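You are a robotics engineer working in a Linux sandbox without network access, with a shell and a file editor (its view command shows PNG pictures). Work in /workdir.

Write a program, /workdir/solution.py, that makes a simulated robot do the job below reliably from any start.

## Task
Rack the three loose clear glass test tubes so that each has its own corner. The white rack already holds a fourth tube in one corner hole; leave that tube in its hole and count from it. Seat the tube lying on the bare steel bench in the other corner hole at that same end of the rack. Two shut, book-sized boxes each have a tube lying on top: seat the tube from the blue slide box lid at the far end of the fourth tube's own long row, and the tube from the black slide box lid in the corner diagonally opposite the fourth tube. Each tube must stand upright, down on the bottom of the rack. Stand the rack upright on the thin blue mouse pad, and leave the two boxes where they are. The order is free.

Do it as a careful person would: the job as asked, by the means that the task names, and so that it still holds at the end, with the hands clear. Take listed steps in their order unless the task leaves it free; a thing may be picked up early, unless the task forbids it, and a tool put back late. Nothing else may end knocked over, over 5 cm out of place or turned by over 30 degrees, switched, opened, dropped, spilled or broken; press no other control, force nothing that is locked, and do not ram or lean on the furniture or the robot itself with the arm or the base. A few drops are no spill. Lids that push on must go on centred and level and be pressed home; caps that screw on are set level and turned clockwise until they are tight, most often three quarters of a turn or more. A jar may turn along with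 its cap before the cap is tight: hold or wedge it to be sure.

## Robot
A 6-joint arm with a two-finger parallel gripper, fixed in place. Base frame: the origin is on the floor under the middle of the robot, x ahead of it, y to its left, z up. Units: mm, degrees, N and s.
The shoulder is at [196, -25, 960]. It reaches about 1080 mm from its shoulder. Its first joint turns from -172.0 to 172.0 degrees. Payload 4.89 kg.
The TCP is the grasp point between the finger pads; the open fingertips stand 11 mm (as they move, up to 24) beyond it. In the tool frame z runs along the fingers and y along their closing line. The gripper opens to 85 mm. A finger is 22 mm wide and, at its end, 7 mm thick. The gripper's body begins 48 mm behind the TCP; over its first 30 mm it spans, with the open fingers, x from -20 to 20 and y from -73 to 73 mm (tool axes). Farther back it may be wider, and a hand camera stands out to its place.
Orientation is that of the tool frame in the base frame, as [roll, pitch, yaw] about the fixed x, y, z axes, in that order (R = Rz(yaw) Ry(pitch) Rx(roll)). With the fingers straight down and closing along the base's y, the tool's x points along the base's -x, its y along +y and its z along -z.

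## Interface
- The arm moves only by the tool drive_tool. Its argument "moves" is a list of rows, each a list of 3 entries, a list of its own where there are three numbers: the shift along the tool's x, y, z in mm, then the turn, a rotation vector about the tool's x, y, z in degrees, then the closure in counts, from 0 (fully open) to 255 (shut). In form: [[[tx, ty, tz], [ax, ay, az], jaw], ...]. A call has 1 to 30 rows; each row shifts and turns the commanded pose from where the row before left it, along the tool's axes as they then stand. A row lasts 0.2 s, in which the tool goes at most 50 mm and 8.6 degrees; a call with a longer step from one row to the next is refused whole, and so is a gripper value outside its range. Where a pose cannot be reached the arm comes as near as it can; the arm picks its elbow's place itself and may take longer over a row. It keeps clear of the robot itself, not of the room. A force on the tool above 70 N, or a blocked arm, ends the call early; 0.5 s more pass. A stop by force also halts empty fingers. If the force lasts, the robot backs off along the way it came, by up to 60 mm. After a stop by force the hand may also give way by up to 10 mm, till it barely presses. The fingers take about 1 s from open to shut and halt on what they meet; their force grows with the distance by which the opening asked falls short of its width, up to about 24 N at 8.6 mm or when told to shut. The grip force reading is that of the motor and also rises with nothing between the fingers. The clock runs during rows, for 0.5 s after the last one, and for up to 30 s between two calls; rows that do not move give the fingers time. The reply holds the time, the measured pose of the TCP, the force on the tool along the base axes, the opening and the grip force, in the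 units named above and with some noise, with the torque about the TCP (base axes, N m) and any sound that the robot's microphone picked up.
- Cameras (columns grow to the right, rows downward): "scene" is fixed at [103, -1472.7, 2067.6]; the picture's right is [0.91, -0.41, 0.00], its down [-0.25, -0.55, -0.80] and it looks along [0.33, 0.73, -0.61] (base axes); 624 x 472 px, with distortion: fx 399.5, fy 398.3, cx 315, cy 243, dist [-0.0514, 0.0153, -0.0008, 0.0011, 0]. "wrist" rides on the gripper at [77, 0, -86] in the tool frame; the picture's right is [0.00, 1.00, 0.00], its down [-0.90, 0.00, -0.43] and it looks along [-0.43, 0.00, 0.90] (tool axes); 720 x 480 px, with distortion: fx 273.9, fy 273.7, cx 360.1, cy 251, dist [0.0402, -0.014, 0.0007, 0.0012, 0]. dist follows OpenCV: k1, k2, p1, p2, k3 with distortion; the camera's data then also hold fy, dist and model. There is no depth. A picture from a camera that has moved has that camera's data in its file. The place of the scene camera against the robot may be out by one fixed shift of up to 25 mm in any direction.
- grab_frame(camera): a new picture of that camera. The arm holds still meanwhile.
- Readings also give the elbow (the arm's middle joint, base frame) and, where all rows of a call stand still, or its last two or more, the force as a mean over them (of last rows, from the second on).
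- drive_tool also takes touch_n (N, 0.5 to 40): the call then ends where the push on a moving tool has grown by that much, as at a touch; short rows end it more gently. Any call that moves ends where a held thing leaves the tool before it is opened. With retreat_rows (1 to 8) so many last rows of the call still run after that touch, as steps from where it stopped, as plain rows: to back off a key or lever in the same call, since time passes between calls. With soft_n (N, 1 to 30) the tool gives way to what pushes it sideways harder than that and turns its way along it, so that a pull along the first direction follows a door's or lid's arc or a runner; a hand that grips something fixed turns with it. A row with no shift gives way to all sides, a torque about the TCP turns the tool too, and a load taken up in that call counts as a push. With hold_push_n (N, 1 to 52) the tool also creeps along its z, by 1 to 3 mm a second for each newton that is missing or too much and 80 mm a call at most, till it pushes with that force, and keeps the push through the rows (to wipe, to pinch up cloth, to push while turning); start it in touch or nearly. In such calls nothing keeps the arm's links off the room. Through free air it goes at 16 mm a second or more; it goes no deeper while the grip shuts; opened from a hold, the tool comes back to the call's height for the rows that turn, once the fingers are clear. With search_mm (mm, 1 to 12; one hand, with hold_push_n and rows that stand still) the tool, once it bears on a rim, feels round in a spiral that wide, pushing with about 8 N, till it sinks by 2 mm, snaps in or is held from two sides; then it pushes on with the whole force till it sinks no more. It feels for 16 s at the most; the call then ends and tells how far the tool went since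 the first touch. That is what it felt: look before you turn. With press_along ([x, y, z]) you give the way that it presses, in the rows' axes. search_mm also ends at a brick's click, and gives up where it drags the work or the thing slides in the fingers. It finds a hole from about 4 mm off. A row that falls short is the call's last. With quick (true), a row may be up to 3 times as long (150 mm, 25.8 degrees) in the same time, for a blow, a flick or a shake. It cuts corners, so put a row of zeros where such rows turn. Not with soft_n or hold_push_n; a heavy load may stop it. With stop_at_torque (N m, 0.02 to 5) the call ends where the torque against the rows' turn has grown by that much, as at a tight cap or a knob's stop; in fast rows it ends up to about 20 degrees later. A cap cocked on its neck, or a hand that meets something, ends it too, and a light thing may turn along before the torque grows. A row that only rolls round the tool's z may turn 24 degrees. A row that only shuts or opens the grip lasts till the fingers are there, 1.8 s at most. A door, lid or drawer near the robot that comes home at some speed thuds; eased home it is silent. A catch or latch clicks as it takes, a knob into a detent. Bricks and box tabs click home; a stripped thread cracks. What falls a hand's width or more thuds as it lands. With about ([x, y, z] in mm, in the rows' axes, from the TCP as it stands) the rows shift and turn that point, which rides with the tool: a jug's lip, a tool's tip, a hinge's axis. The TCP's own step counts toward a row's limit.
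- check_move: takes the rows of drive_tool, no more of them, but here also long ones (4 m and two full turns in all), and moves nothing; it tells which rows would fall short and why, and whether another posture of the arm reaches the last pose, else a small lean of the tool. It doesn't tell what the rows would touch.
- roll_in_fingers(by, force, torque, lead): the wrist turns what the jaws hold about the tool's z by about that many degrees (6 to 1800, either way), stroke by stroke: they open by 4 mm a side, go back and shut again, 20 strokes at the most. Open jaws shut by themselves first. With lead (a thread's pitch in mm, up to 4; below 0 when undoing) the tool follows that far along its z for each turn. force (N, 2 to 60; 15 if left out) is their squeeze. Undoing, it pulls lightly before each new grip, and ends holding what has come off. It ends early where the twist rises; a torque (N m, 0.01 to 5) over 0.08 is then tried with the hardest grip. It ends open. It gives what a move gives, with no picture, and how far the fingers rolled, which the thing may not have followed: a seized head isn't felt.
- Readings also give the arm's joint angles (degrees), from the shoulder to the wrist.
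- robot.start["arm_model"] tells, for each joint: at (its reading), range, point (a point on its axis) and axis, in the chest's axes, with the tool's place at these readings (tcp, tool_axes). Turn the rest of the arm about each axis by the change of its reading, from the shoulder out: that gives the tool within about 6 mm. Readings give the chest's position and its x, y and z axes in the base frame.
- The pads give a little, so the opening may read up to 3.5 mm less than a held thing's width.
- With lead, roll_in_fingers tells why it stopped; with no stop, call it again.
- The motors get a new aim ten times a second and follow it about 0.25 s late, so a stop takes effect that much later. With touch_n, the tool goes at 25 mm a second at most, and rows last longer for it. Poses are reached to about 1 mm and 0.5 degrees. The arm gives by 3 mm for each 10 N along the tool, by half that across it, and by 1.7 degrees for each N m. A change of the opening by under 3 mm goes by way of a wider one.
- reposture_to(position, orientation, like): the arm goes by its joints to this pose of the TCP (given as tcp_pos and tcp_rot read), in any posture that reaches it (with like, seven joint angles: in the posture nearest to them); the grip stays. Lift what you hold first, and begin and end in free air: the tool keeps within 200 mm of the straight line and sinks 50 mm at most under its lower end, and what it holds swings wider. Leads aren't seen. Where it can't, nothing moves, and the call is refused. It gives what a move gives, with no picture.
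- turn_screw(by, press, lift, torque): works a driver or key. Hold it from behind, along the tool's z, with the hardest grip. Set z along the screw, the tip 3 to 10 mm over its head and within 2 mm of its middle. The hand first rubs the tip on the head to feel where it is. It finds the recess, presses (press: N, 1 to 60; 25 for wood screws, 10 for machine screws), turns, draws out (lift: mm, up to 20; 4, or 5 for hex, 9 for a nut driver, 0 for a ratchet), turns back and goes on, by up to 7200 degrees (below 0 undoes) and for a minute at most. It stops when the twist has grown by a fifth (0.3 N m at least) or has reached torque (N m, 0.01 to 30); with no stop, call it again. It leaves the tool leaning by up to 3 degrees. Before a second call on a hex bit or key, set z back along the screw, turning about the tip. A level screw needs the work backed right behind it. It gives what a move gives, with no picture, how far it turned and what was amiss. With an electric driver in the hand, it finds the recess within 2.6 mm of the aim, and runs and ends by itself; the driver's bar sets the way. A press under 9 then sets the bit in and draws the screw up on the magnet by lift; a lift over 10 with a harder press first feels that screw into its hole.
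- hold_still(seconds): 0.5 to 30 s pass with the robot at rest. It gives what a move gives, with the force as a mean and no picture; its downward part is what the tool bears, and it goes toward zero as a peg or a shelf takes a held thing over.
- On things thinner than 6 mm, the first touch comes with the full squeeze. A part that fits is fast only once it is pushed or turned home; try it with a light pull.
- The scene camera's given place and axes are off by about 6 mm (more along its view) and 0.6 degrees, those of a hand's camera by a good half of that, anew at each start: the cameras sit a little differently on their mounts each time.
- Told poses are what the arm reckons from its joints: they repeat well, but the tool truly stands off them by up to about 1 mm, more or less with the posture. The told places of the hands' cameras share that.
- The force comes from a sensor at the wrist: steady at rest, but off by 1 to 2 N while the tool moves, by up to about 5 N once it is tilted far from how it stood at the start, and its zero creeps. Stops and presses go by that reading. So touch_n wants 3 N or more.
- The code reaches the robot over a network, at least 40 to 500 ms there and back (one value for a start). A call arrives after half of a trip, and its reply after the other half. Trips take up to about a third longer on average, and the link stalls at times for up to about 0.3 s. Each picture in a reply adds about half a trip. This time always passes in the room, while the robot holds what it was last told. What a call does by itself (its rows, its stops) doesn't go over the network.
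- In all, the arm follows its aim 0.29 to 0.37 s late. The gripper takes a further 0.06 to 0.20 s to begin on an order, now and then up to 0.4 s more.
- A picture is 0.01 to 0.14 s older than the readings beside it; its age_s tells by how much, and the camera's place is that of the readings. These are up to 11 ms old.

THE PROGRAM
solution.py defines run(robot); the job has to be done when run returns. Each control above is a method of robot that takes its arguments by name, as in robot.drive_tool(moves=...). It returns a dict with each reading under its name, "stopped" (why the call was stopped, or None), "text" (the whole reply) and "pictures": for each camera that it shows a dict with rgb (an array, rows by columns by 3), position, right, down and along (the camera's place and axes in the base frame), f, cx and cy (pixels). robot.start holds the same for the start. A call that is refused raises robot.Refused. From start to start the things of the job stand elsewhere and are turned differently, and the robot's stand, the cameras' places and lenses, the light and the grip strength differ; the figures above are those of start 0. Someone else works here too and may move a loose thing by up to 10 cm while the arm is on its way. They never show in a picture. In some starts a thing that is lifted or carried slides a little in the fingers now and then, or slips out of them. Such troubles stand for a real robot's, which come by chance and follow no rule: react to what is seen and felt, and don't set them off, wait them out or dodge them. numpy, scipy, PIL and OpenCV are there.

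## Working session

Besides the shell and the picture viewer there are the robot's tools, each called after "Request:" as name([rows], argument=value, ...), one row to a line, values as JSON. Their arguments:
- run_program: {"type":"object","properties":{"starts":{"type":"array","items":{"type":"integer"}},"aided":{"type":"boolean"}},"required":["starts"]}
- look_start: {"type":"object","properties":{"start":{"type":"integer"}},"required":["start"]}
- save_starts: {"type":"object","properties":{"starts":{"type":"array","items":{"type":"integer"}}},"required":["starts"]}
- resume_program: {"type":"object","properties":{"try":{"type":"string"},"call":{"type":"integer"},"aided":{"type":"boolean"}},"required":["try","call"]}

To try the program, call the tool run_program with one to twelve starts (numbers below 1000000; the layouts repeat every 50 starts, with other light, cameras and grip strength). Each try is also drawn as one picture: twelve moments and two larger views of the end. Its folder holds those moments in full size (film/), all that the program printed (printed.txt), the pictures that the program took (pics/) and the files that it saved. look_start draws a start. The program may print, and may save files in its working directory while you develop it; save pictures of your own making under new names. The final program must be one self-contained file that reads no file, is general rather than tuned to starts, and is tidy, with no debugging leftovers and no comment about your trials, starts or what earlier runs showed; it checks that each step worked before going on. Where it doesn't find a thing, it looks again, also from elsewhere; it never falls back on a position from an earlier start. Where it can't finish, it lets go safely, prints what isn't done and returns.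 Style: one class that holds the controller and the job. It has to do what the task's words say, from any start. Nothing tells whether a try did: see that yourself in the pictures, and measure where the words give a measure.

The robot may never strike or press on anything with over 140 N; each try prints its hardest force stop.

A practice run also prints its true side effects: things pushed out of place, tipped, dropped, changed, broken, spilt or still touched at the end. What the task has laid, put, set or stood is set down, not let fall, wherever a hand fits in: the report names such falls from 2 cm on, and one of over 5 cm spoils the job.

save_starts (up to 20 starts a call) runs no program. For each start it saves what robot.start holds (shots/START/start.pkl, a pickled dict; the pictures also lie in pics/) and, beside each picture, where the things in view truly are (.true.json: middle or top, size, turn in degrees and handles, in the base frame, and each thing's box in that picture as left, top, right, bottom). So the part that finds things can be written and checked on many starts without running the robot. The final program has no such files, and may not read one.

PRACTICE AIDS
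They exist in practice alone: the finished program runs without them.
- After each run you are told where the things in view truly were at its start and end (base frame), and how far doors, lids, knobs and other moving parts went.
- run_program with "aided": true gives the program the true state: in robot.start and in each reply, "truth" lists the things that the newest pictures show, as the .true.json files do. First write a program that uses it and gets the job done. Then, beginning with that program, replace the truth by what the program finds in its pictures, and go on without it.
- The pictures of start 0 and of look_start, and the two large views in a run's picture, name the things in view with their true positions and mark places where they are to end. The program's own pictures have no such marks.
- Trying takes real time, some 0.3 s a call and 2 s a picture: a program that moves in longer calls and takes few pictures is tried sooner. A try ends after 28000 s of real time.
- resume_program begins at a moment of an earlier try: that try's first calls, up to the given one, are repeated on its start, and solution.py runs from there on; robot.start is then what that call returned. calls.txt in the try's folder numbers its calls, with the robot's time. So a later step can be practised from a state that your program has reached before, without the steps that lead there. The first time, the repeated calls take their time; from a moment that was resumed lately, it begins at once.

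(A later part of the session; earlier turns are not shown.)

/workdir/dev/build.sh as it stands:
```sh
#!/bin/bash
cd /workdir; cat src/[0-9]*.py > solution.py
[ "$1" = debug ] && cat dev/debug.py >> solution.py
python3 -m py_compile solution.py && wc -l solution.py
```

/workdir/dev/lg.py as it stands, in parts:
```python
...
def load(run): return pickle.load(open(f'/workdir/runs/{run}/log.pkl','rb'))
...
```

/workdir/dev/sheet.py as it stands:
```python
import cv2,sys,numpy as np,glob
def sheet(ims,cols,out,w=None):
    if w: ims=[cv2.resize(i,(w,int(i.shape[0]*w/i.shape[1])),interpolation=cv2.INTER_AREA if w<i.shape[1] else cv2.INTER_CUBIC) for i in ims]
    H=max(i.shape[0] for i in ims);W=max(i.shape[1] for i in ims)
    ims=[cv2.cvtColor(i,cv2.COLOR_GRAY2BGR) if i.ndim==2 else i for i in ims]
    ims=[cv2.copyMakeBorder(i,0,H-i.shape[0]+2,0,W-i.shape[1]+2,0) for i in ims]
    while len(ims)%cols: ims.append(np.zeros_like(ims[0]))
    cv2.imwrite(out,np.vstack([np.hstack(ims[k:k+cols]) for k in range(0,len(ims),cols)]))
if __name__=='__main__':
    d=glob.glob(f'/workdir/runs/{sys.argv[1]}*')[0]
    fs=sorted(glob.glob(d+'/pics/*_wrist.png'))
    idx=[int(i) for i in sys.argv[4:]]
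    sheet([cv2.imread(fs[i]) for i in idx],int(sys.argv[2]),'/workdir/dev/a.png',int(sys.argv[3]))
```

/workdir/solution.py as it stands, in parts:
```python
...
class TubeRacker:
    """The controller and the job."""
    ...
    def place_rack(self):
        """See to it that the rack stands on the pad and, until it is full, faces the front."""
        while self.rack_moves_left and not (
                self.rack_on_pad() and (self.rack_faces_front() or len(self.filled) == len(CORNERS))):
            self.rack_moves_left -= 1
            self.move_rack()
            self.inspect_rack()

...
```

Request:
run_program(starts=[30,31,32,33,34,35,36,37,38,39], aided=false)

```text
start 30: the program ran to its end; ended at 549 s after 243 calls; force stops 0; side effects: none; picture: runs/017_start30/film.png
truly, at the start (base frame, mm): test tube middle [544.0, -483.0, 858.0], turned -132.0 degrees; rack top [449.0, -754.0, 854.0], turned 133.0 degrees; tube stand middle [1549.0, 39.0, 1210.0], turned -125.0 degrees; test tube middle [877.0, -274.0, 893.0], turned -146.0 degrees; test tube middle [223.0, -858.0, 893.0], turned -34.0 degrees; rack top [347.0, -643.0, 854.0], turned 133.0 degrees; test tube rack middle [410.0, -688.0, 887.0], turned 133.0 degrees; mouse pad middle [734.0, -512.0, 851.0], turned -130.0 degrees
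truly, at the end (base frame, mm): test tube middle [664.0, -546.0, 932.0], turned 7.0 degrees; rack top [661.0, -546.0, 857.0], turned 51.0 degrees; tube stand middle [1549.0, 39.0, 1210.0], turned -125.0 degrees; test tube middle [782.0, -454.0, 932.0], turned -62.0 degrees; rack top [780.0, -449.0, 857.0], turned 51.0 degrees; test tube middle [759.0, -429.0, 932.0], turned 9.0 degrees; rack top [756.0, -429.0, 857.0], turned 51.0 degrees; test tube rack middle [721.0, -498.0, 890.0], turned 51.0 degrees; mouse pad middle [734.0, -512.0, 851.0], turned -130.0 degrees; test tube middle [687.0, -572.0, 932.0], turned -61.0 degrees
truly, parts that move: monitor screen turns from -5 (shut) to 21 (open) degrees: 9 at the start, 9 to 9 on the way, 9 at the end; monitor power button slides from 0 (shut) to 1 (open) mm: -0 at the start, -0 to -0 on the way, -0 at the end; monitor menu button slides from 0 (shut) to 1 (open) mm: -0 at the start, -0 to -0 on the way, -0 at the end; monitor auto adjust button slides from 0 (shut) to 1 (open) mm: -0 at the start, -0 to -0 on the way, -0 at the end; monitor dimmer button slides from 0 (shut) to 1 (open) mm: -0 at the start, -0 to -0 on the way, -0 at the end; monitor brighter button slides from 0 (shut) to 1 (open) mm: -0 at the start, -0 to -0 on the way, -0 at the end; lift clamp knob turns from 0 (shut) to 90 (open) degrees: 0 at the start, 0 to 0 on the way, 0 at the end; sample lift slides from 0 (shut) to 35 (open) mm: -0 at the start, -0 to -0 on the way, -0 at the end
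Done: the rack is on the pad, a tube in each corner.

start 31: the program ran to its end; ended at 545 s after 225 calls; force stops 0; side effects: none; picture: runs/017_start31/film.png
truly, at the start (base frame, mm): test tube middle [520.0, -333.0, 858.0], turned 56.0 degrees; rack top [389.0, -629.0, 854.0], turned 51.0 degrees; tube stand middle [1479.0, 187.0, 1210.0], turned -142.0 degrees; test tube middle [774.0, -153.0, 892.0], turned 19.0 degrees; rack top [508.0, -531.0, 854.0], turned 51.0 degrees; test tube middle [176.0, -720.0, 892.0], turned -42.0 degrees; rack top [483.0, -511.0, 854.0], turned 51.0 degrees; test tube rack middle [448.0, -580.0, 887.0], turned 51.0 degrees; mouse pad middle [699.0, -406.0, 851.0], turned -130.0 degrees; slide box lid middle [233.0, -728.0, 881.0], turned -45.0 degrees; slide box middle [233.0, -728.0, 864.0], turned -45.0 degrees; test tube middle [416.0, -654.0, 929.0], turned -61.0 degrees
truly, at the end (base frame, mm): test tube middle [618.0, -438.0, 931.0], turned 170.0 degrees; rack top [624.0, -439.0, 857.0], turned 50.0 degrees; tube stand middle [1479.0, 187.0, 1210.0], turned -142.0 degrees; test tube middle [741.0, -345.0, 931.0], turned -169.0 degrees; rack top [746.0, -345.0, 857.0], turned 50.0 degrees; test tube middle [718.0, -319.0, 932.0], turned 94.0 degrees; rack top [721.0, -324.0, 857.0], turned 50.0 degrees; test tube rack middle [685.0, -392.0, 890.0], turned 50.0 degrees; mouse pad middle [699.0, -406.0, 851.0], turned -130.0 degrees; test tube middle [650.0, -466.0, 932.0], turned -62.0 degrees; monitor dimmer button middle [830.0, -583.0, 1025.0], slid to -0.0 (shut 0.0, open 1.0); slide box lid middle [834.0, -170.0, 881.0], turned -135.0 degrees
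truly, parts that move: monitor screen turns from -5 (shut) to 21 (open) degrees: 9 at the start, 9 to 9 on the way, 9 at the end; monitor power button slides from 0 (shut) to 1 (open) mm: -0 at the start, -0 to -0 on the way, -0 at the end; monitor menu button slides from 0 (shut) to 1 (open) mm: -0 at the start, -0 to -0 on the way, -0 at the end; monitor auto adjust button slides from 0 (shut) to 1 (open) mm: -0 at the start, -0 to -0 on the way, -0 at the end; monitor dimmer button slides from 0 (shut) to 1 (open) mm: -0 at the start, -0 to -0 on the way, -0 at the end; monitor brighter button slides from 0 (shut) to 1 (open) mm: -0 at the start, -0 to -0 on the way, -0 at the end; lift clamp knob turns from 0 (shut) to 90 (open) degrees: 0 at the start, 0 to 0 on the way, 0 at the end; sample lift slides from 0 (shut) to 35 (open) mm: -0 at the start, -0 to -0 on the way, -0 at the end
Done: the rack is on the pad, a tube in each corner.

start 32: the program ran to its end; ended at 510 s after 237 calls; force stops 0; side effects: none; picture: runs/017_start32/film.png
truly, at the start (base frame, mm): test tube middle [559.0, -375.0, 858.0], turned -135.0 degrees; rack top [395.0, -643.0, 854.0], turned 45.0 degrees; tube stand middle [1512.0, 37.0, 1210.0], turned -120.0 degrees; test tube middle [887.0, -208.0, 893.0], turned -20.0 degrees; rack top [524.0, -559.0, 854.0], turned 45.0 degrees; test tube middle [217.0, -800.0, 893.0], turned 112.0 degrees; rack top [502.0, -536.0, 854.0], turned 45.0 degrees; test tube rack middle [460.0, -601.0, 887.0], turned 45.0 degrees; mouse pad middle [699.0, -477.0, 851.0], turned -130.0 degrees; test tube middle [419.0, -672.0, 929.0], turned -67.0 degrees
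truly, at the end (base frame, mm): test tube middle [617.0, -509.0, 932.0], turned 151.0 degrees; rack top [623.0, -511.0, 857.0], turned 50.0 degrees; tube stand middle [1512.0, 37.0, 1210.0], turned -120.0 degrees; test tube middle [744.0, -412.0, 931.0], turned 96.0 degrees; rack top [746.0, -417.0, 857.0], turned 50.0 degrees; test tube middle [717.0, -392.0, 932.0], turned 146.0 degrees; rack top [721.0, -396.0, 857.0], turned 50.0 degrees; test tube rack middle [684.0, -464.0, 890.0], turned 50.0 degrees; mouse pad middle [699.0, -477.0, 851.0], turned -130.0 degrees; test tube middle [649.0, -537.0, 932.0], turned -62.0 degrees
truly, parts that move: monitor power button slides from 0 (shut) to 1 (open) mm: -0 at the start, -0 to -0 on the way, -0 at the end; monitor screen turns from -5 (shut) to 21 (open) degrees: 9 at the start, 9 to 9 on the way, 9 at the end; monitor brighter button slides from 0 (shut) to 1 (open) mm: -0 at the start, -0 to -0 on the way, -0 at the end; monitor dimmer button slides from 0 (shut) to 1 (open) mm: -0 at the start, -0 to -0 on the way, -0 at the end; monitor menu button slides from 0 (shut) to 1 (open) mm: -0 at the start, -0 to -0 on the way, -0 at the end; monitor auto adjust button slides from 0 (shut) to 1 (open) mm: -0 at the start, -0 to -0 on the way, -0 at the end; lift clamp knob turns from 0 (shut) to 90 (open) degrees: 0 at the start, 0 to 0 on the way, 0 at the end; sample lift slides from 0 (shut) to 35 (open) mm: -0 at the start, -0 to -0 on the way, -0 at the end
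Done: the rack is on the pad, a tube in each corner.

start 33: the program ran to its end; ended at 462 s after 221 calls; force stops 0; side effects: none; picture: runs/017_start33/film.png
truly, at the start (base frame, mm): test tube middle [514.0, -402.0, 858.0], turned 48.0 degrees; tube stand middle [1467.0, 163.0, 1210.0], turned -108.0 degrees; test tube middle [878.0, -249.0, 893.0], turned -139.0 degrees; rack top [560.0, -524.0, 854.0], turned 45.0 degrees; test tube middle [238.0, -808.0, 892.0], turned -19.0 degrees; rack top [537.0, -501.0, 854.0], turned 45.0 degrees; test tube rack middle [495.0, -566.0, 887.0], turned 45.0 degrees; mouse pad middle [792.0, -574.0, 851.0], turned -135.0 degrees; slide box lid middle [870.0, -205.0, 881.0], turned -135.0 degrees; slide box middle [870.0, -205.0, 864.0], turned -135.0 degrees
truly, at the end (base frame, mm): test tube middle [427.0, -603.0, 929.0], turned 129.0 degrees; rack top [430.0, -608.0, 854.0], turned 45.0 degrees; tube stand middle [1467.0, 163.0, 1210.0], turned -108.0 degrees; test tube middle [558.0, -520.0, 929.0], turned 150.0 degrees; rack top [560.0, -524.0, 854.0], turned 45.0 degrees; test tube middle [533.0, -497.0, 929.0], turned 140.0 degrees; rack top [537.0, -501.0, 854.0], turned 45.0 degrees; test tube rack middle [495.0, -566.0, 887.0], turned 45.0 degrees; mouse pad middle [792.0, -574.0, 851.0], turned -135.0 degrees; test tube middle [454.0, -636.0, 929.0], turned -67.0 degrees; sample cup middle [622.0, -665.0, 868.0], turned -138.0 degrees; sample cup middle [552.0, -721.0, 868.0], turned -121.0 degrees
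truly, parts that move: monitor screen turns from -5 (shut) to 21 (open) degrees: 9 at the start, 9 to 9 on the way, 9 at the end; monitor brighter button slides from 0 (shut) to 1 (open) mm: -0 at the start, -0 to -0 on the way, -0 at the end; monitor dimmer button slides from 0 (shut) to 1 (open) mm: -0 at the start, -0 to -0 on the way, -0 at the end; monitor auto adjust button slides from 0 (shut) to 1 (open) mm: -0 at the start, -0 to -0 on the way, -0 at the end; monitor menu button slides from 0 (shut) to 1 (open) mm: -0 at the start, -0 to -0 on the way, -0 at the end; monitor power button slides from 0 (shut) to 1 (open) mm: -0 at the start, -0 to -0 on the way, -0 at the end; lift clamp knob turns from 0 (shut) to 90 (open) degrees: 0 at the start, 0 to 0 on the way, 0 at the end; sample lift slides from 0 (shut) to 35 (open) mm: -0 at the start, -0 to -0 on the way, -0 at the end
Not done: the rack is not on the pad

start 34: the program ran to its end; ended at 535 s after 252 calls; force stops 0; side effects: none; picture: runs/017_start34/film.png
truly, at the start (base frame, mm): test tube middle [604.0, -370.0, 858.0], turned 40.0 degrees; rack top [422.0, -643.0, 854.0], turned 20.0 degrees; tube stand middle [1601.0, 67.0, 1210.0], turned -120.0 degrees; test tube middle [957.0, -255.0, 893.0], turned -150.0 degrees; rack top [574.0, -621.0, 854.0], turned 20.0 degrees; test tube middle [253.0, -813.0, 893.0], turned -14.0 degrees; rack top [563.0, -591.0, 854.0], turned 20.0 degrees; test tube rack middle [498.0, -632.0, 887.0], turned 20.0 degrees; mouse pad middle [773.0, -490.0, 851.0], turned 132.0 degrees; test tube middle [431.0, -679.0, 929.0], turned -92.0 degrees; slide box lid middle [304.0, -799.0, 881.0], turned -45.0 degrees
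truly, at the end (base frame, mm): test tube middle [691.0, -507.0, 931.0], turned 101.0 degrees; rack top [693.0, -513.0, 857.0], turned 42.0 degrees; tube stand middle [1601.0, 67.0, 1210.0], turned -120.0 degrees; test tube middle [824.0, -434.0, 932.0], turned 150.0 degrees; rack top [827.0, -436.0, 857.0], turned 42.0 degrees; test tube middle [802.0, -407.0, 931.0], turned 140.0 degrees; rack top [805.0, -412.0, 857.0], turned 42.0 degrees; test tube rack middle [760.0, -475.0, 890.0], turned 42.0 degrees; mouse pad middle [773.0, -490.0, 851.0], turned 132.0 degrees; test tube middle [715.0, -543.0, 932.0], turned -70.0 degrees
truly, parts that move: monitor power button slides from 0 (shut) to 1 (open) mm: -0 at the start, -0 to -0 on the way, -0 at the end; monitor menu button slides from 0 (shut) to 1 (open) mm: -0 at the start, -0 to -0 on the way, -0 at the end; monitor auto adjust button slides from 0 (shut) to 1 (open) mm: -0 at the start, -0 to -0 on the way, -0 at the end; monitor dimmer button slides from 0 (shut) to 1 (open) mm: -0 at the start, -0 to -0 on the way, -0 at the end; monitor brighter button slides from 0 (shut) to 1 (open) mm: -0 at the start, -0 to -0 on the way, -0 at the end; monitor screen turns from -5 (shut) to 21 (open) degrees: 9 at the start, 9 to 9 on the way, 9 at the end; dial turns from 0 (shut) to 355 (open) degrees: 0 at the start, 0 to 0 on the way, 0 at the end; lift clamp knob turns from 0 (shut) to 90 (open) degrees: 0 at the start, 0 to 0 on the way, 0 at the end
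Done: the rack is on the pad, a tube in each corner.

start 35: the program ran to its end; ended at 586 s after 271 calls; force stops 0; side effects: none; picture: runs/017_start35/film.png
truly, at the start (base frame, mm): test tube middle [550.0, -439.0, 858.0], turned 53.0 degrees; rack top [393.0, -761.0, 854.0], turned 110.0 degrees; tube stand middle [1561.0, 69.0, 1210.0], turned -135.0 degrees; test tube middle [871.0, -324.0, 893.0], turned -136.0 degrees; rack top [372.0, -609.0, 854.0], turned 110.0 degrees; test tube middle [245.0, -789.0, 892.0], turned -42.0 degrees; rack top [342.0, -620.0, 854.0], turned 110.0 degrees; test tube rack middle [383.0, -685.0, 887.0], turned 110.0 degrees; mouse pad middle [714.0, -555.0, 851.0], turned -124.0 degrees; slide box lid middle [269.0, -834.0, 881.0], turned -45.0 degrees; slide box middle [269.0, -834.0, 864.0], turned -45.0 degrees; test tube middle [429.0, -752.0, 929.0], turned -2.0 degrees
truly, at the end (base frame, mm): test tube middle [637.0, -594.0, 932.0], turned 152.0 degrees; rack top [641.0, -597.0, 857.0], turned 56.0 degrees; tube stand middle [1561.0, 69.0, 1210.0], turned -135.0 degrees; test tube middle [750.0, -487.0, 932.0], turned 144.0 degrees; test tube middle [722.0, -467.0, 932.0], turned 118.0 degrees; rack top [726.0, -472.0, 857.0], turned 56.0 degrees; test tube rack middle [697.0, -543.0, 890.0], turned 56.0 degrees; mouse pad middle [714.0, -555.0, 851.0], turned -124.0 degrees; test tube middle [664.0, -616.0, 932.0], turned 178.0 degrees
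truly, parts that move: monitor power button slides from 0 (shut) to 1 (open) mm: -0 at the start, -0 to -0 on the way, -0 at the end; monitor menu button slides from 0 (shut) to 1 (open) mm: -0 at the start, -0 to -0 on the way, -0 at the end; monitor auto adjust button slides from 0 (shut) to 1 (open) mm: -0 at the start, -0 to -0 on the way, -0 at the end; monitor dimmer button slides from 0 (shut) to 1 (open) mm: -0 at the start, -0 to -0 on the way, -0 at the end; monitor brighter button slides from 0 (shut) to 1 (open) mm: -0 at the start, -0 to -0 on the way, -0 at the end; monitor screen turns from -5 (shut) to 21 (open) degrees: 9 at the start, 9 to 9 on the way, 9 at the end; sample lift slides from 0 (shut) to 35 (open) mm: -0 at the start, -0 to -0 on the way, -0 at the end; dial turns from 0 (shut) to 355 (open) degrees: 0 at the start, 0 to 0 on the way, 0 at the end
Done: the rack is on the pad, a tube in each corner.

start 36: the program ran to its end; ended at 461 s after 210 calls; force stops 0; side effects: none; picture: runs/017_start36/film.png
truly, at the start (base frame, mm): test tube middle [483.0, -370.0, 858.0], turned 20.0 degrees; rack top [360.0, -625.0, 854.0], turned 38.0 degrees; tube stand middle [1406.0, 130.0, 1210.0], turned -126.0 degrees; test tube middle [763.0, -204.0, 892.0], turned -41.0 degrees; rack top [498.0, -557.0, 854.0], turned 38.0 degrees; test tube middle [192.0, -742.0, 893.0], turned 173.0 degrees; rack top [478.0, -532.0, 854.0], turned 38.0 degrees; test tube rack middle [429.0, -591.0, 887.0], turned 38.0 degrees; mouse pad middle [664.0, -441.0, 851.0], turned -130.0 degrees; slide box lid middle [799.0, -205.0, 881.0], turned -135.0 degrees; slide box middle [799.0, -205.0, 864.0], turned -135.0 degrees
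truly, at the end (base frame, mm): test tube middle [582.0, -475.0, 932.0], turned 158.0 degrees; rack top [588.0, -476.0, 857.0], turned 49.0 degrees; tube stand middle [1406.0, 130.0, 1210.0], turned -126.0 degrees; test tube middle [708.0, -381.0, 932.0], turned 144.0 degrees; test tube middle [688.0, -360.0, 932.0], turned 23.0 degrees; rack top [687.0, -362.0, 857.0], turned 49.0 degrees; test tube rack middle [649.0, -430.0, 890.0], turned 49.0 degrees; mouse pad middle [664.0, -441.0, 851.0], turned -130.0 degrees; test tube middle [614.0, -503.0, 932.0], turned -63.0 degrees; monitor brighter button middle [796.0, -621.0, 1041.0], slid to -0.0 (shut 0.0, open 1.0); monitor dimmer button middle [794.0, -619.0, 1025.0], slid to -0.0 (shut 0.0, open 1.0); sample cup middle [552.0, -665.0, 868.0], turned -138.0 degrees; bottle cap middle [644.0, -742.0, 957.0], turned -143.0 degrees
truly, parts that move: monitor screen turns from -5 (shut) to 21 (open) degrees: 9 at the start, 9 to 9 on the way, 9 at the end; monitor brighter button slides from 0 (shut) to 1 (open) mm: -0 at the start, -0 to -0 on the way, -0 at the end; monitor dimmer button slides from 0 (shut) to 1 (open) mm: -0 at the start, -0 to -0 on the way, -0 at the end; monitor auto adjust button slides from 0 (shut) to 1 (open) mm: -0 at the start, -0 to -0 on the way, -0 at the end; monitor power button slides from 0 (shut) to 1 (open) mm: -0 at the start, -0 to -0 on the way, -0 at the end; monitor menu button slides from 0 (shut) to 1 (open) mm: -0 at the start, -0 to -0 on the way, -0 at the end; lift clamp knob turns from 0 (shut) to 90 (open) degrees: 0 at the start, 0 to 0 on the way, 0 at the end; dial turns from 0 (shut) to 355 (open) degrees: 0 at the start, 0 to 0 on the way, 0 at the end
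Done: the rack is on the pad, a tube in each corner.

start 37: the program ran to its end; ended at 512 s after 241 calls; force stops 0; side effects: none; picture: runs/017_start37/film.png
truly, at the start (base frame, mm): test tube middle [528.0, -327.0, 858.0], turned 7.0 degrees; rack top [533.0, -574.0, 854.0], turned -139.0 degrees; tube stand middle [1457.0, 183.0, 1210.0], turned -117.0 degrees; test tube middle [880.0, -191.0, 893.0], turned 39.0 degrees; rack top [399.0, -649.0, 854.0], turned -139.0 degrees; test tube middle [225.0, -701.0, 893.0], turned 10.0 degrees; rack top [420.0, -673.0, 854.0], turned -139.0 degrees; test tube rack middle [466.0, -612.0, 887.0], turned -139.0 degrees; mouse pad middle [711.0, -418.0, 851.0], turned -140.0 degrees; test tube middle [512.0, -544.0, 929.0], turned 109.0 degrees
truly, at the end (base frame, mm): test tube middle [627.0, -434.0, 932.0], turned 94.0 degrees; rack top [629.0, -440.0, 857.0], turned 40.0 degrees; tube stand middle [1457.0, 183.0, 1210.0], turned -117.0 degrees; test tube middle [765.0, -364.0, 932.0], turned 53.0 degrees; rack top [765.0, -368.0, 857.0], turned 40.0 degrees; test tube middle [739.0, -341.0, 932.0], turned 171.0 degrees; rack top [745.0, -344.0, 857.0], turned 40.0 degrees; test tube rack middle [697.0, -404.0, 890.0], turned 40.0 degrees; mouse pad middle [711.0, -418.0, 851.0], turned -140.0 degrees; test tube middle [650.0, -471.0, 932.0], turned -72.0 degrees; monitor power button middle [824.0, -576.0, 965.0], slid to -0.0 (shut 0.0, open 1.0); sample cup middle [587.0, -629.0, 868.0], turned -138.0 degrees; bottle cap middle [679.0, -707.0, 957.0], turned -143.0 degrees
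truly, parts that move: monitor screen turns from -5 (shut) to 21 (open) degrees: 9 at the start, 9 to 9 on the way, 9 at the end; monitor brighter button slides from 0 (shut) to 1 (open) mm: -0 at the start, -0 to -0 on the way, -0 at the end; monitor dimmer button slides from 0 (shut) to 1 (open) mm: -0 at the start, -0 to -0 on the way, -0 at the end; monitor power button slides from 0 (shut) to 1 (open) mm: -0 at the start, -0 to -0 on the way, -0 at the end; monitor menu button slides from 0 (shut) to 1 (open) mm: -0 at the start, -0 to -0 on the way, -0 at the end; monitor auto adjust button slides from 0 (shut) to 1 (open) mm: -0 at the start, -0 to -0 on the way, -0 at the end; lift clamp knob turns from 0 (shut) to 90 (open) degrees: 0 at the start, 0 to 0 on the way, 0 at the end; dial turns from 0 (shut) to 355 (open) degrees: 0 at the start, 0 to 0 on the way, 0 at the end
Done: the rack is on the pad, a tube in each corner.

start 38: the program ran to its end; ended at 447 s after 181 calls; force stops 0; side effects: none; picture: runs/017_start38/film.png
truly, at the start (base frame, mm): test tube middle [590.0, -318.0, 858.0], turned -138.0 degrees; rack top [529.0, -638.0, 854.0], turned -157.0 degrees; tube stand middle [1351.0, 159.0, 1210.0], turned -154.0 degrees; test tube middle [762.0, -289.0, 892.0], turned -39.0 degrees; rack top [378.0, -667.0, 854.0], turned -157.0 degrees; test tube middle [267.0, -772.0, 893.0], turned -54.0 degrees; rack top [390.0, -696.0, 854.0], turned -157.0 degrees; test tube rack middle [453.0, -653.0, 887.0], turned -157.0 degrees; mouse pad middle [747.0, -601.0, 851.0], turned 143.0 degrees; test tube middle [518.0, -603.0, 929.0], turned 91.0 degrees; sample cup middle [587.0, -700.0, 868.0], turned -138.0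 degrees; sample cup middle [516.0, -757.0, 868.0], turned -121.0 degrees; sample cup middle [463.0, -831.0, 868.0], turned -144.0 degrees; slide box lid middle [234.0, -799.0, 881.0], turned -45.0 degrees; bottle cap middle [679.0, -778.0, 957.0], turned -143.0 degrees; slide box middle [234.0, -799.0, 864.0], turned -45.0 degrees
truly, at the end (base frame, mm): test tube middle [590.0, -318.0, 858.0], turned -138.0 degrees; rack top [532.0, -641.0, 854.0], turned -158.0 degrees; tube stand middle [1351.0, 159.0, 1210.0], turned -154.0 degrees; test tube middle [762.0, -289.0, 892.0], turned -39.0 degrees; rack top [380.0, -669.0, 854.0], turned -158.0 degrees; test tube middle [267.0, -772.0, 893.0], turned -54.0 degrees; rack top [392.0, -698.0, 854.0], turned -158.0 degrees; test tube rack middle [456.0, -655.0, 887.0], turned -158.0 degrees; mouse pad middle [747.0, -601.0, 851.0], turned 143.0 degrees; test tube middle [521.0, -605.0, 929.0], turned 90.0 degrees; sample cup middle [587.0, -700.0, 868.0], turned -138.0 degrees; sample cup middle [516.0, -757.0, 868.0], turned -121.0 degrees
truly, parts that move: monitor screen turns from -5 (shut) to 21 (open) degrees: 9 at the start, 9 to 9 on the way, 9 at the end; monitor brighter button slides from 0 (shut) to 1 (open) mm: -0 at the start, -0 to -0 on the way, -0 at the end; monitor dimmer button slides from 0 (shut) to 1 (open) mm: -0 at the start, -0 to -0 on the way, -0 at the end; monitor power button slides from 0 (shut) to 1 (open) mm: -0 at the start, -0 to -0 on the way, -0 at the end; monitor menu button slides from 0 (shut) to 1 (open) mm: -0 at the start, -0 to -0 on the way, -0 at the end; monitor auto adjust button slides from 0 (shut) to 1 (open) mm: -0 at the start, -0 to -0 on the way, -0 at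 the end
Stopped: the rack could not be turned to the front
Not done: the rack is not on the pad; the bench tube is not in its corner; the blue tube is not in its corner; the black tube is not in its corner

start 39: the program ran to its end; ended at 470 s after 211 calls; force stops 0; side effects: none; picture: runs/017_start39/film.png
truly, at the start (base frame, mm): test tube middle [484.0, -443.0, 858.0], turned -164.0 degrees; rack top [422.0, -688.0, 854.0], turned 106.0 degrees; tube stand middle [1402.0, 188.0, 1210.0], turned -147.0 degrees; test tube middle [773.0, -210.0, 893.0], turned -131.0 degrees; rack top [410.0, -534.0, 854.0], turned 106.0 degrees; test tube middle [215.0, -813.0, 893.0], turned 161.0 degrees; rack top [379.0, -543.0, 854.0], turned 106.0 degrees; test tube rack middle [416.0, -611.0, 887.0], turned 106.0 degrees; mouse pad middle [699.0, -477.0, 851.0], turned -130.0 degrees; test tube middle [458.0, -680.0, 929.0], turned -5.0 degrees
truly, at the end (base frame, mm): test tube middle [616.0, -510.0, 931.0], turned 159.0 degrees; rack top [622.0, -512.0, 857.0], turned 50.0 degrees; tube stand middle [1402.0, 188.0, 1210.0], turned -147.0 degrees; test tube middle [741.0, -416.0, 932.0], turned 155.0 degrees; test tube middle [714.0, -395.0, 931.0], turned 175.0 degrees; rack top [720.0, -397.0, 857.0], turned 50.0 degrees; test tube rack middle [683.0, -465.0, 890.0], turned 50.0 degrees; mouse pad middle [699.0, -477.0, 851.0], turned -130.0 degrees; test tube middle [648.0, -539.0, 932.0], turned -63.0 degrees
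truly, parts that move: monitor screen turns from -5 (shut) to 21 (open) degrees: 9 at the start, 9 to 9 on the way, 9 at the end; monitor brighter button slides from 0 (shut) to 1 (open) mm: -0 at the start, -0 to -0 on the way, -0 at the end; monitor dimmer button slides from 0 (shut) to 1 (open) mm: -0 at the start, -0 to -0 on the way, -0 at the end; monitor auto adjust button slides from 0 (shut) to 1 (open) mm: -0 at the start, -0 to -0 on the way, -0 at the end; monitor power button slides from 0 (shut) to 1 (open) mm: -0 at the start, -0 to -0 on the way, -0 at the end; monitor menu button slides from 0 (shut) to 1 (open) mm: -0 at the start, -0 to -0 on the way, -0 at the end; dial turns from 0 (shut) to 355 (open) degrees: 0 at the start, 0 to 0 on the way, 0 at the end
Done: the rack is on the pad, a tube in each corner.
```

View /workdir/runs/017_start33/film.png

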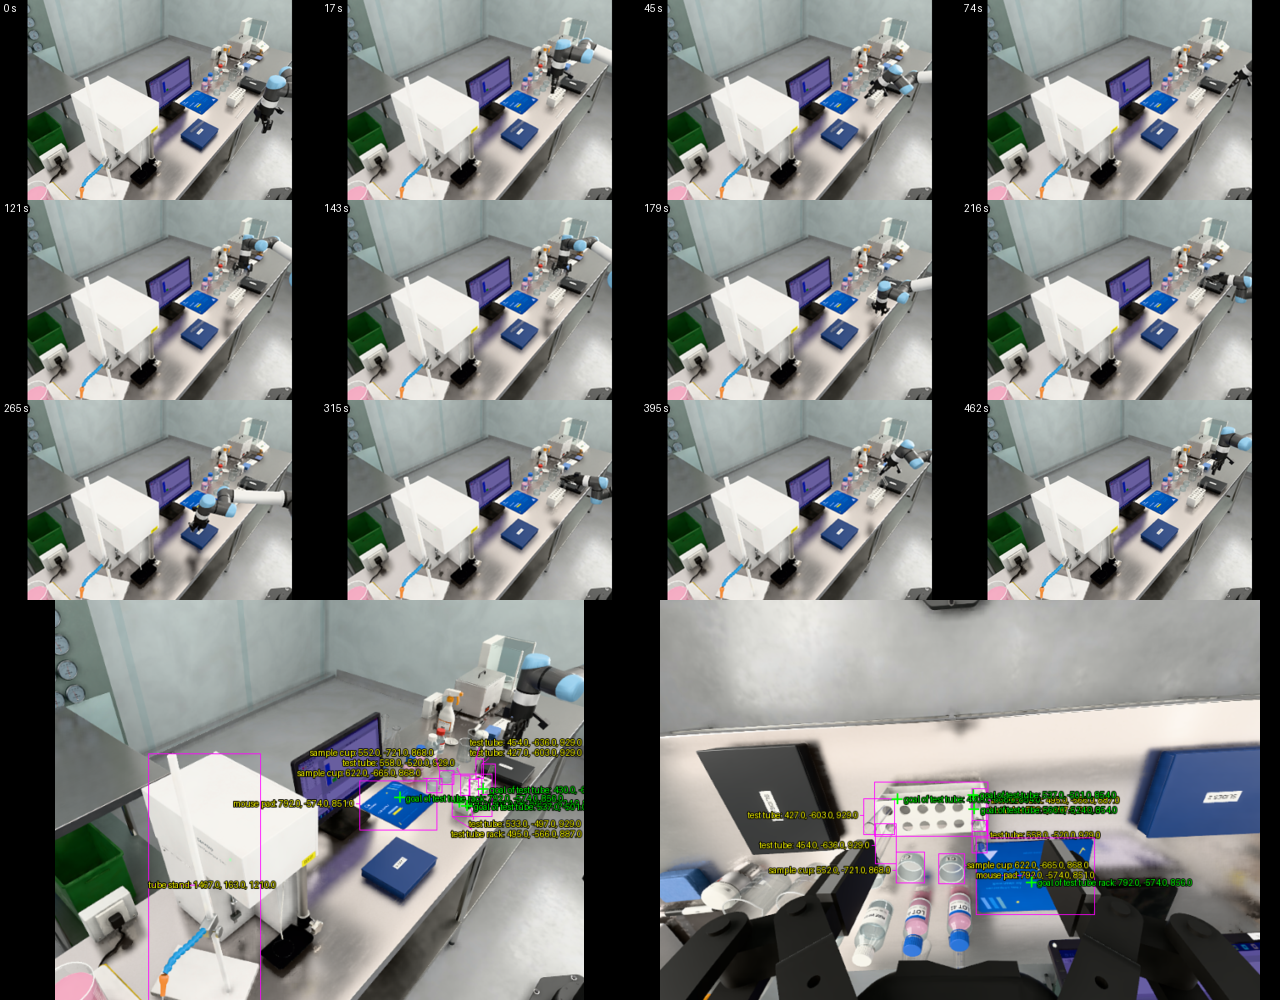

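View /workdir/runs/017_start38/film.png

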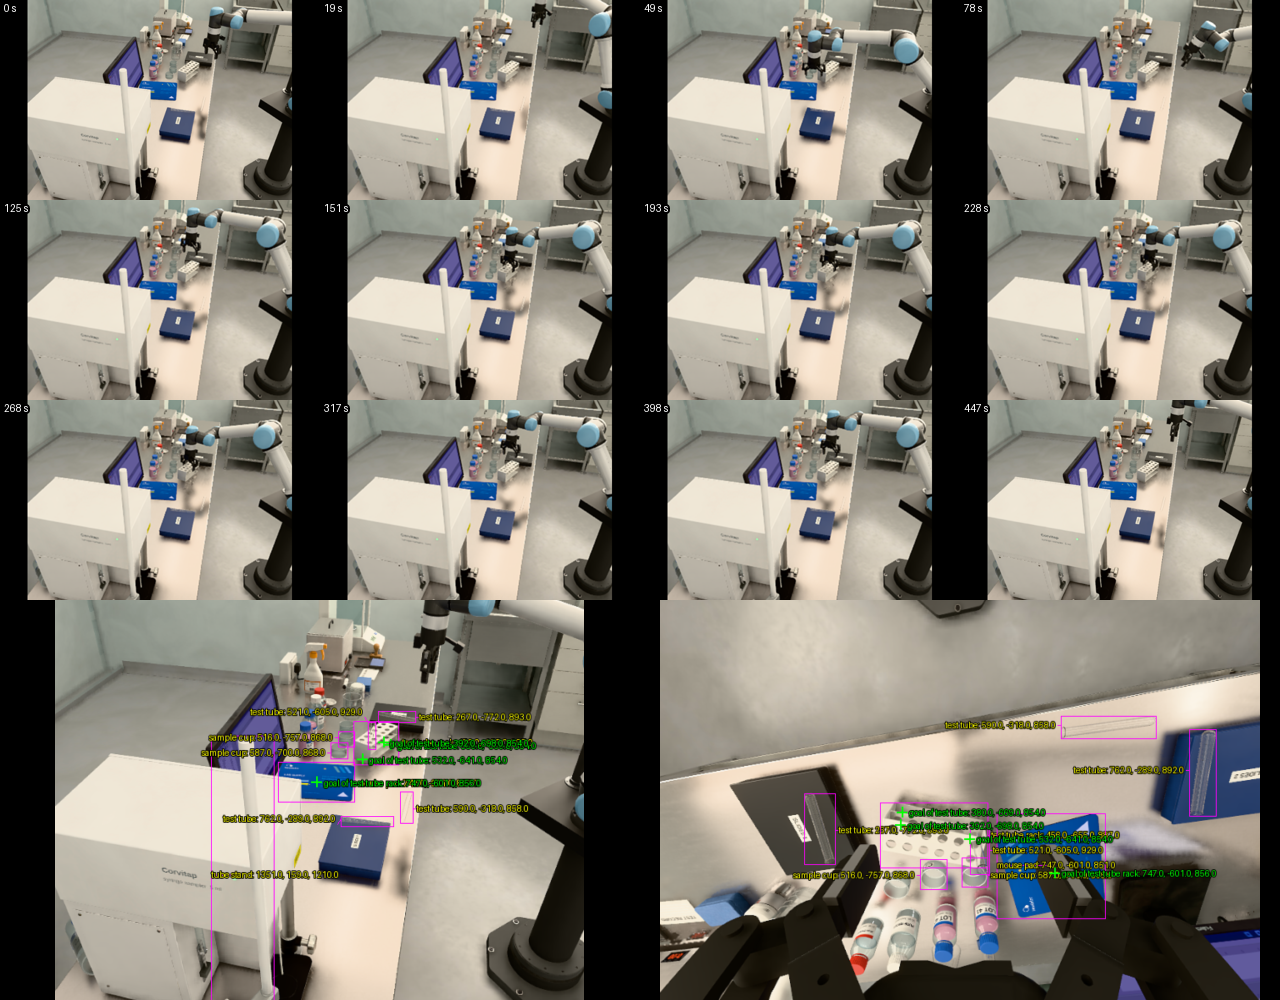

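```bash
cd /workdir && ls; ls shots | tr '\n' ' '; cat dev/lg.py; ls dev; cat runs/017_start38/calls.txt | sed -n 45,80p
```

```text
__pycache__
dev
keep
pics
runs
shots
solution.py
src
start0
0 1 10 11 12 13 14 15 16 17 18 19 2 20 21 22 23 24 25 26 27 28 29 3 4 5 6 7 8 9 import glob,pickle,sys,time,json
import numpy as np,cv2
from sheet import sheet
src=''.join(open(f).read() for f in sorted(glob.glob('/workdir/src/[0-9]*.py')))
exec(compile(src,'job','exec'))
np.set_printoptions(precision=1,suppress=True,linewidth=200)
def load(run): return pickle.load(open(f'/workdir/runs/{run}/log.pkl','rb'))
def at(l):
    j=TubeRacker.__new__(TubeRacker)
    for k in 'held mount bench things tubes edge filled'.split(): setattr(j,k,pickle.loads(pickle.dumps(l[k])))
    j.base=np.array([60.,0,0])
    j.state=dict(tcp_pos=l['pose'][0],tcp_rot=Rotation.from_matrix(l['pose'][1]).as_euler('xyz',degrees=True),gripper_width=l['w'])
    pic=dict(l['pic']);pic['rgb']=cv2.imdecode(pic['rgb'],1)
    return j,j.make_view(pic)
def held_truth(l):
    p,R=l['pose'];c=p+R@l['held'].middle
    t=min((t for t in l['truth'] if t['name']=='test tube'),key=lambda t:np.linalg.norm(t['centre']-c))
    a=R@l['held'].axis
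    # tilt is the elevation measured in the hand's plane
    h=np.cross(R[:,1],UP);h/=np.linalg.norm(h)
    if t['tilt']<80:
        h=h*np.sign(h@a);ax=np.cos(np.radians(t['tilt']))*h+np.sin(np.radians(t['tilt']))*UP
    else:
        h=-h*np.sign(h@R[:,2]);h=-h
        ax=np.cos(np.radians(t['tilt']))*h+np.sin(np.radians(t['tilt']))*UP
    return R.T@(t['centre']-p),R.T@ax,t
a.png
b.png
base.py
brief.py
build.sh
cam.py
debug.py
ex1.py
ex2.py
faults.py
lg.py
m_scene_0.png
m_scene_12.png
m_scene_18.png
m_scene_24.png
m_scene_6.png
m_wrist_0.png
m_wrist_12.png
m_wrist_18.png
m_wrist_24.png
m_wrist_6.png
mont.py
moves.py
off.py
sheet.py
t_fit.py
t_held.py
t_held0.py
t_misc.py
t_pad.py
t_pad2.py
t_pad3.py
t_pad4.py
t_rect.py
t_slab.py
t_stand.py
t_tube.py
45 120.2 s drive_tool
46 122.0 s drive_tool
47 123.2 s hold_still
48 123.4 s grab_frame
49 124.9 s drive_tool
50 126.3 s drive_tool
51 133.1 s drive_tool
52 135.2 s drive_tool
53 137.7 s drive_tool
54 143.3 s drive_tool
55 147.5 s drive_tool
56 151.4 s drive_tool
57 152.7 s drive_tool
58 155.9 s drive_tool
59 157.7 s drive_tool
60 158.9 s hold_still
61 159.1 s grab_frame
62 160.5 s drive_tool
63 162.3 s drive_tool
64 163.5 s hold_still
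65 163.7 s grab_frame
66 165.2 s drive_tool
67 166.6 s drive_tool
68 173.4 s drive_tool
69 175.5 s drive_tool
70 178.1 s drive_tool
71 183.7 s drive_tool
72 187.8 s drive_tool
73 192.0 s drive_tool
74 193.4 s drive_tool
75 196.6 s drive_tool
76 198.4 s drive_tool
77 199.6 s hold_still
78 199.7 s grab_frame
79 201.1 s drive_tool
80 202.9 s drive_tool
```

```bash
cd /workdir && cat >> /tmp/stop.py <<'EOF'

def _stop(self,name,corner):
    self.rack_moves_left=1;self.place_rack();raise RuntimeError('enough')
TubeRacker.rack_tube=_stop
EOF
dev/build.sh debug; cat /tmp/stop.py >> solution.py; cat dev/base.py | head -40; python3 -c "
import json
print(json.load(open('/workdir/shots/0/pics/000_scene.true.json')))" | cut -c1-1500; ls shots/0 shots/0/pics
```

```text
1412 solution.py
import time, pickle
import numpy as np, cv2
from scipy.spatial.transform import Rotation as Rot
UP=np.array([0,0,1.])
def heading(a): return np.array([np.cos(np.radians(a)),np.sin(np.radians(a)),0.])
def hand(az,tilt):
    h=heading(az);c,s=np.cos(np.radians(tilt)),np.sin(np.radians(tilt))
    x=c*h+s*UP; z=s*h-c*UP
    return np.column_stack([x,np.cross(z,x),z])
CAM=np.array([77,0,-86.])
class Base:
    def __init__(s,robot):
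        s.robot=robot; s.state=robot.start; s.jaw=0
        m=robot.start['arm_model']
        s.use=[i for i,r in enumerate(m['range']) if r[1]>r[0]]
        s.q0=np.array(m['at'])[s.use]; s.lim=np.array(m['range'])[s.use]
        C=np.array(s.state['chest axes']).T; c=np.array(s.state['chest position'])
        s.pts=np.array(m['point'])[s.use]@C.T+c; s.axs=np.array(m['axis'])[s.use]@C.T
        s.axs/=np.linalg.norm(s.axs,axis=1)[:,None]
        s.p0,s.R0=s.pose()
    def pose(s): return np.array(s.state['tcp_pos'],float),Rot.from_euler('xyz',s.state['tcp_rot'],degrees=True).as_matrix()
    def q(s): return np.array(s.state['joint angles'])[s.use]
    def fk(s,q):
        R=np.eye(3);t=np.zeros(3);P=[];A=[]
        for p,a,d in zip(s.pts,s.axs,np.radians(q-s.q0)):
            P.append(R@p+t);A.append(R@a)
            r=cv2.Rodrigues(a*d)[0]; t=t+R@(p-r@p); R=R@r
        return R@s.p0+t,R@s.R0,np.array(P),np.array(A)
    def ik(s,p,R,q=None):
        q=s.q() if q is None else q.copy()
        for _ in range(80):
            pp,RR,P,A=s.fk(q)
            e=np.r_[(p-pp)/300,Rot.from_matrix(R@RR.T).as_rotvec()]
            if np.abs(e).max()<1e-4: break
            J=np.vstack([np.cross(A,pp-P).T/300,A.T])
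            d=np.linalg.solve(J.T@J+1e-3*np.eye(6),J.T@e)
            q=q+np.degrees(d*min(1,0.4/np.abs(d).max()))
        else: return None
        q[5]=(q[5]+180)%360-180
        return q
{'time_s': 0.0, 'things': [{'name': 'test tube', 'centre': [496.0, -386.0, 858.0], 'size': [150.0, 17.0, 17.0], 'yaw': -144.0, 'tilt': 0, 'foot_top_z': [850.0, 867.0], 'box': [285, 297, 307, 322]}, {'name': 'rack', 'top': [482.0, -677.0, 854.0], 'size': [4.0, 4.0], 'yaw': 154.0}, {'name': 'tube stand', 'centre': [1329.0, 252.0, 1210.0], 'size': [150.0, 245.0, 720.0], 'yaw': -147.0, 'tilt': 0, 'foot_top_z': [850.0, 1570.0], 'box': [363, 67, 399, 206]}, {'name': 'test tube', 'centre': [786.0, -259.0, 893.0], 'size': [150.0, 17.0, 17.0], 'yaw': -134.0, 'tilt': 0, 'foot_top_z': [884.0, 901.0], 'box': [338, 256, 351, 278]}, {'name': 'rack', 'top': [361.0, -581.0, 854.0], 'size': [4.0, 4.0], 'yaw': 154.0}, {'name': 'test tube', 'centre': [212.0, -787.0, 893.0], 'size': [150.0, 17.0, 17.0], 'yaw': -59.0, 'tilt': 0, 'foot_top_z': [884.0, 901.0], 'box': [242, 400, 281, 429]}, {'name': 'rack', 'top': [347.0, -610.0, 854.0], 'size': [4.0, 4.0], 'yaw': 154.0}, {'name': 'test tube rack', 'centre': [422.0, -629.0, 887.0], 'size': [192.0, 68.0, 75.0], 'yaw': 154.0, 'tilt': 0, 'foot_top_z': [850.0, 925.0], 'box': [275, 340, 330, 370]}, {'name': 'mouse pad', 'centre': [699.0, -477.0, 851.0], 'size': [256.0, 214.0, 3.0], 'yaw': -130.0, 'tilt': 0, 'foot_top_z': [850.0, 853.0], 'box': [318, 285, 381, 339]}, {'name': 'slide box lid', 'centre': [234.0, -799.0, 881.0], 'size': [212.0, 167.0, 6.0], 'yaw': -45.0, 'tilt': 0, 'foot_top_z': [878.0, 884.0], 'box': [225, 383, 309, 453]}, {'name': 'slide b
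shots/0:
pics
start.pkl

shots/0/pics:
000_scene.json
000_scene.png
000_scene.true.json
000_wrist.json
000_wrist.png
000_wrist.true.json
```

Request:
save_starts(starts=[30,31,32,33,34,35,36,37,38,39])

```text
shots/30: start.pkl, pics/000_scene.true.json, pics/000_wrist.true.json
shots/31: start.pkl, pics/000_scene.true.json, pics/000_wrist.true.json
shots/32: start.pkl, pics/000_scene.true.json, pics/000_wrist.true.json
shots/33: start.pkl, pics/000_scene.true.json, pics/000_wrist.true.json
shots/34: start.pkl, pics/000_scene.true.json, pics/000_wrist.true.json
shots/35: start.pkl, pics/000_scene.true.json, pics/000_wrist.true.json
shots/36: start.pkl, pics/000_scene.true.json, pics/000_wrist.true.json
shots/37: start.pkl, pics/000_scene.true.json, pics/000_wrist.true.json
shots/38: start.pkl, pics/000_scene.true.json, pics/000_wrist.true.json
shots/39: start.pkl, pics/000_scene.true.json, pics/000_wrist.true.json
```

Request:
run_program(starts=[33,38], aided=true)

```text
start 33: the program ran to its end; ended at 130 s after 51 calls; force stops 0; side effects: none; picture: runs/019_start33/film.png
truly, at the start (base frame, mm): test tube middle [514.0, -402.0, 858.0], turned 48.0 degrees; tube stand middle [1467.0, 163.0, 1210.0], turned -108.0 degrees; test tube middle [878.0, -249.0, 893.0], turned -139.0 degrees; rack top [560.0, -524.0, 854.0], turned 45.0 degrees; test tube middle [238.0, -808.0, 892.0], turned -19.0 degrees; rack top [537.0, -501.0, 854.0], turned 45.0 degrees; test tube rack middle [495.0, -566.0, 887.0], turned 45.0 degrees; mouse pad middle [792.0, -574.0, 851.0], turned -135.0 degrees; slide box lid middle [870.0, -205.0, 881.0], turned -135.0 degrees; slide box middle [870.0, -205.0, 864.0], turned -135.0 degrees
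truly, at the end (base frame, mm): test tube middle [514.0, -402.0, 858.0], turned 48.0 degrees; rack top [430.0, -608.0, 854.0], turned 45.0 degrees; tube stand middle [1467.0, 163.0, 1210.0], turned -108.0 degrees; test tube middle [878.0, -249.0, 893.0], turned -139.0 degrees; rack top [560.0, -524.0, 854.0], turned 45.0 degrees; test tube middle [238.0, -808.0, 892.0], turned -19.0 degrees; rack top [537.0, -501.0, 854.0], turned 45.0 degrees; test tube rack middle [495.0, -566.0, 887.0], turned 45.0 degrees; mouse pad middle [792.0, -574.0, 851.0], turned -135.0 degrees; test tube middle [454.0, -636.0, 929.0], turned -67.0 degrees; sample cup middle [552.0, -721.0, 868.0], turned -121.0 degrees; slide box lid middle [269.0, -764.0, 881.0], turned -45.0 degrees; sample cup middle [622.0, -665.0, 868.0], turned -138.0 degrees; slide box middle [269.0, -764.0, 864.0], turned -45.0 degrees
truly, parts that move: monitor screen turns from -5 (shut) to 21 (open) degrees: 9 at the start, 9 to 9 on the way, 9 at the end; monitor brighter button slides from 0 (shut) to 1 (open) mm: -0 at the start, -0 to -0 on the way, -0 at the end; monitor dimmer button slides from 0 (shut) to 1 (open) mm: -0 at the start, -0 to -0 on the way, -0 at the end; monitor auto adjust button slides from 0 (shut) to 1 (open) mm: -0 at the start, -0 to -0 on the way, -0 at the end; monitor power button slides from 0 (shut) to 1 (open) mm: -0 at the start, -0 to -0 on the way, -0 at the end; monitor menu button slides from 0 (shut) to 1 (open) mm: -0 at the start, -0 to -0 on the way, -0 at the end
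Stopped: enough
Not done: the rack is not on the pad; the bench tube is not in its corner; the blue tube is not in its corner; the black tube is not in its corner

start 38: the program ran to its end; ended at 163 s after 62 calls; force stops 0; side effects: none; picture: runs/019_start38/film.png
truly, at the start (base frame, mm): test tube middle [590.0, -318.0, 858.0], turned -138.0 degrees; rack top [529.0, -638.0, 854.0], turned -157.0 degrees; tube stand middle [1351.0, 159.0, 1210.0], turned -154.0 degrees; test tube middle [762.0, -289.0, 892.0], turned -39.0 degrees; rack top [378.0, -667.0, 854.0], turned -157.0 degrees; test tube middle [267.0, -772.0, 893.0], turned -54.0 degrees; rack top [390.0, -696.0, 854.0], turned -157.0 degrees; test tube rack middle [453.0, -653.0, 887.0], turned -157.0 degrees; mouse pad middle [747.0, -601.0, 851.0], turned 143.0 degrees; test tube middle [518.0, -603.0, 929.0], turned 91.0 degrees; sample cup middle [587.0, -700.0, 868.0], turned -138.0 degrees; sample cup middle [516.0, -757.0, 868.0], turned -121.0 degrees; sample cup middle [463.0, -831.0, 868.0], turned -144.0 degrees; slide box lid middle [234.0, -799.0, 881.0], turned -45.0 degrees; bottle cap middle [679.0, -778.0, 957.0], turned -143.0 degrees; slide box middle [234.0, -799.0, 864.0], turned -45.0 degrees
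truly, at the end (base frame, mm): test tube middle [590.0, -318.0, 858.0], turned -138.0 degrees; rack top [529.0, -637.0, 854.0], turned -157.0 degrees; tube stand middle [1351.0, 159.0, 1210.0], turned -154.0 degrees; test tube middle [762.0, -289.0, 892.0], turned -39.0 degrees; rack top [378.0, -666.0, 854.0], turned -157.0 degrees; test tube middle [267.0, -772.0, 893.0], turned -54.0 degrees; rack top [390.0, -696.0, 854.0], turned -157.0 degrees; test tube rack middle [454.0, -652.0, 887.0], turned -157.0 degrees; mouse pad middle [747.0, -601.0, 851.0], turned 143.0 degrees; test tube middle [518.0, -601.0, 929.0], turned 90.0 degrees; sample cup middle [587.0, -700.0, 868.0], turned -138.0 degrees; sample cup middle [516.0, -757.0, 868.0], turned -121.0 degrees
truly, parts that move: monitor screen turns from -5 (shut) to 21 (open) degrees: 9 at the start, 9 to 9 on the way, 9 at the end; monitor brighter button slides from 0 (shut) to 1 (open) mm: -0 at the start, -0 to -0 on the way, -0 at the end; monitor dimmer button slides from 0 (shut) to 1 (open) mm: -0 at the start, -0 to -0 on the way, -0 at the end; monitor auto adjust button slides from 0 (shut) to 1 (open) mm: -0 at the start, -0 to -0 on the way, -0 at the end; monitor power button slides from 0 (shut) to 1 (open) mm: -0 at the start, -0 to -0 on the way, -0 at the end; monitor menu button slides from 0 (shut) to 1 (open) mm: -0 at the start, -0 to -0 on the way, -0 at the end
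Stopped: enough
Not done: the rack is not on the pad; the bench tube is not in its corner; the blue tube is not in its corner; the black tube is not in its corner
```

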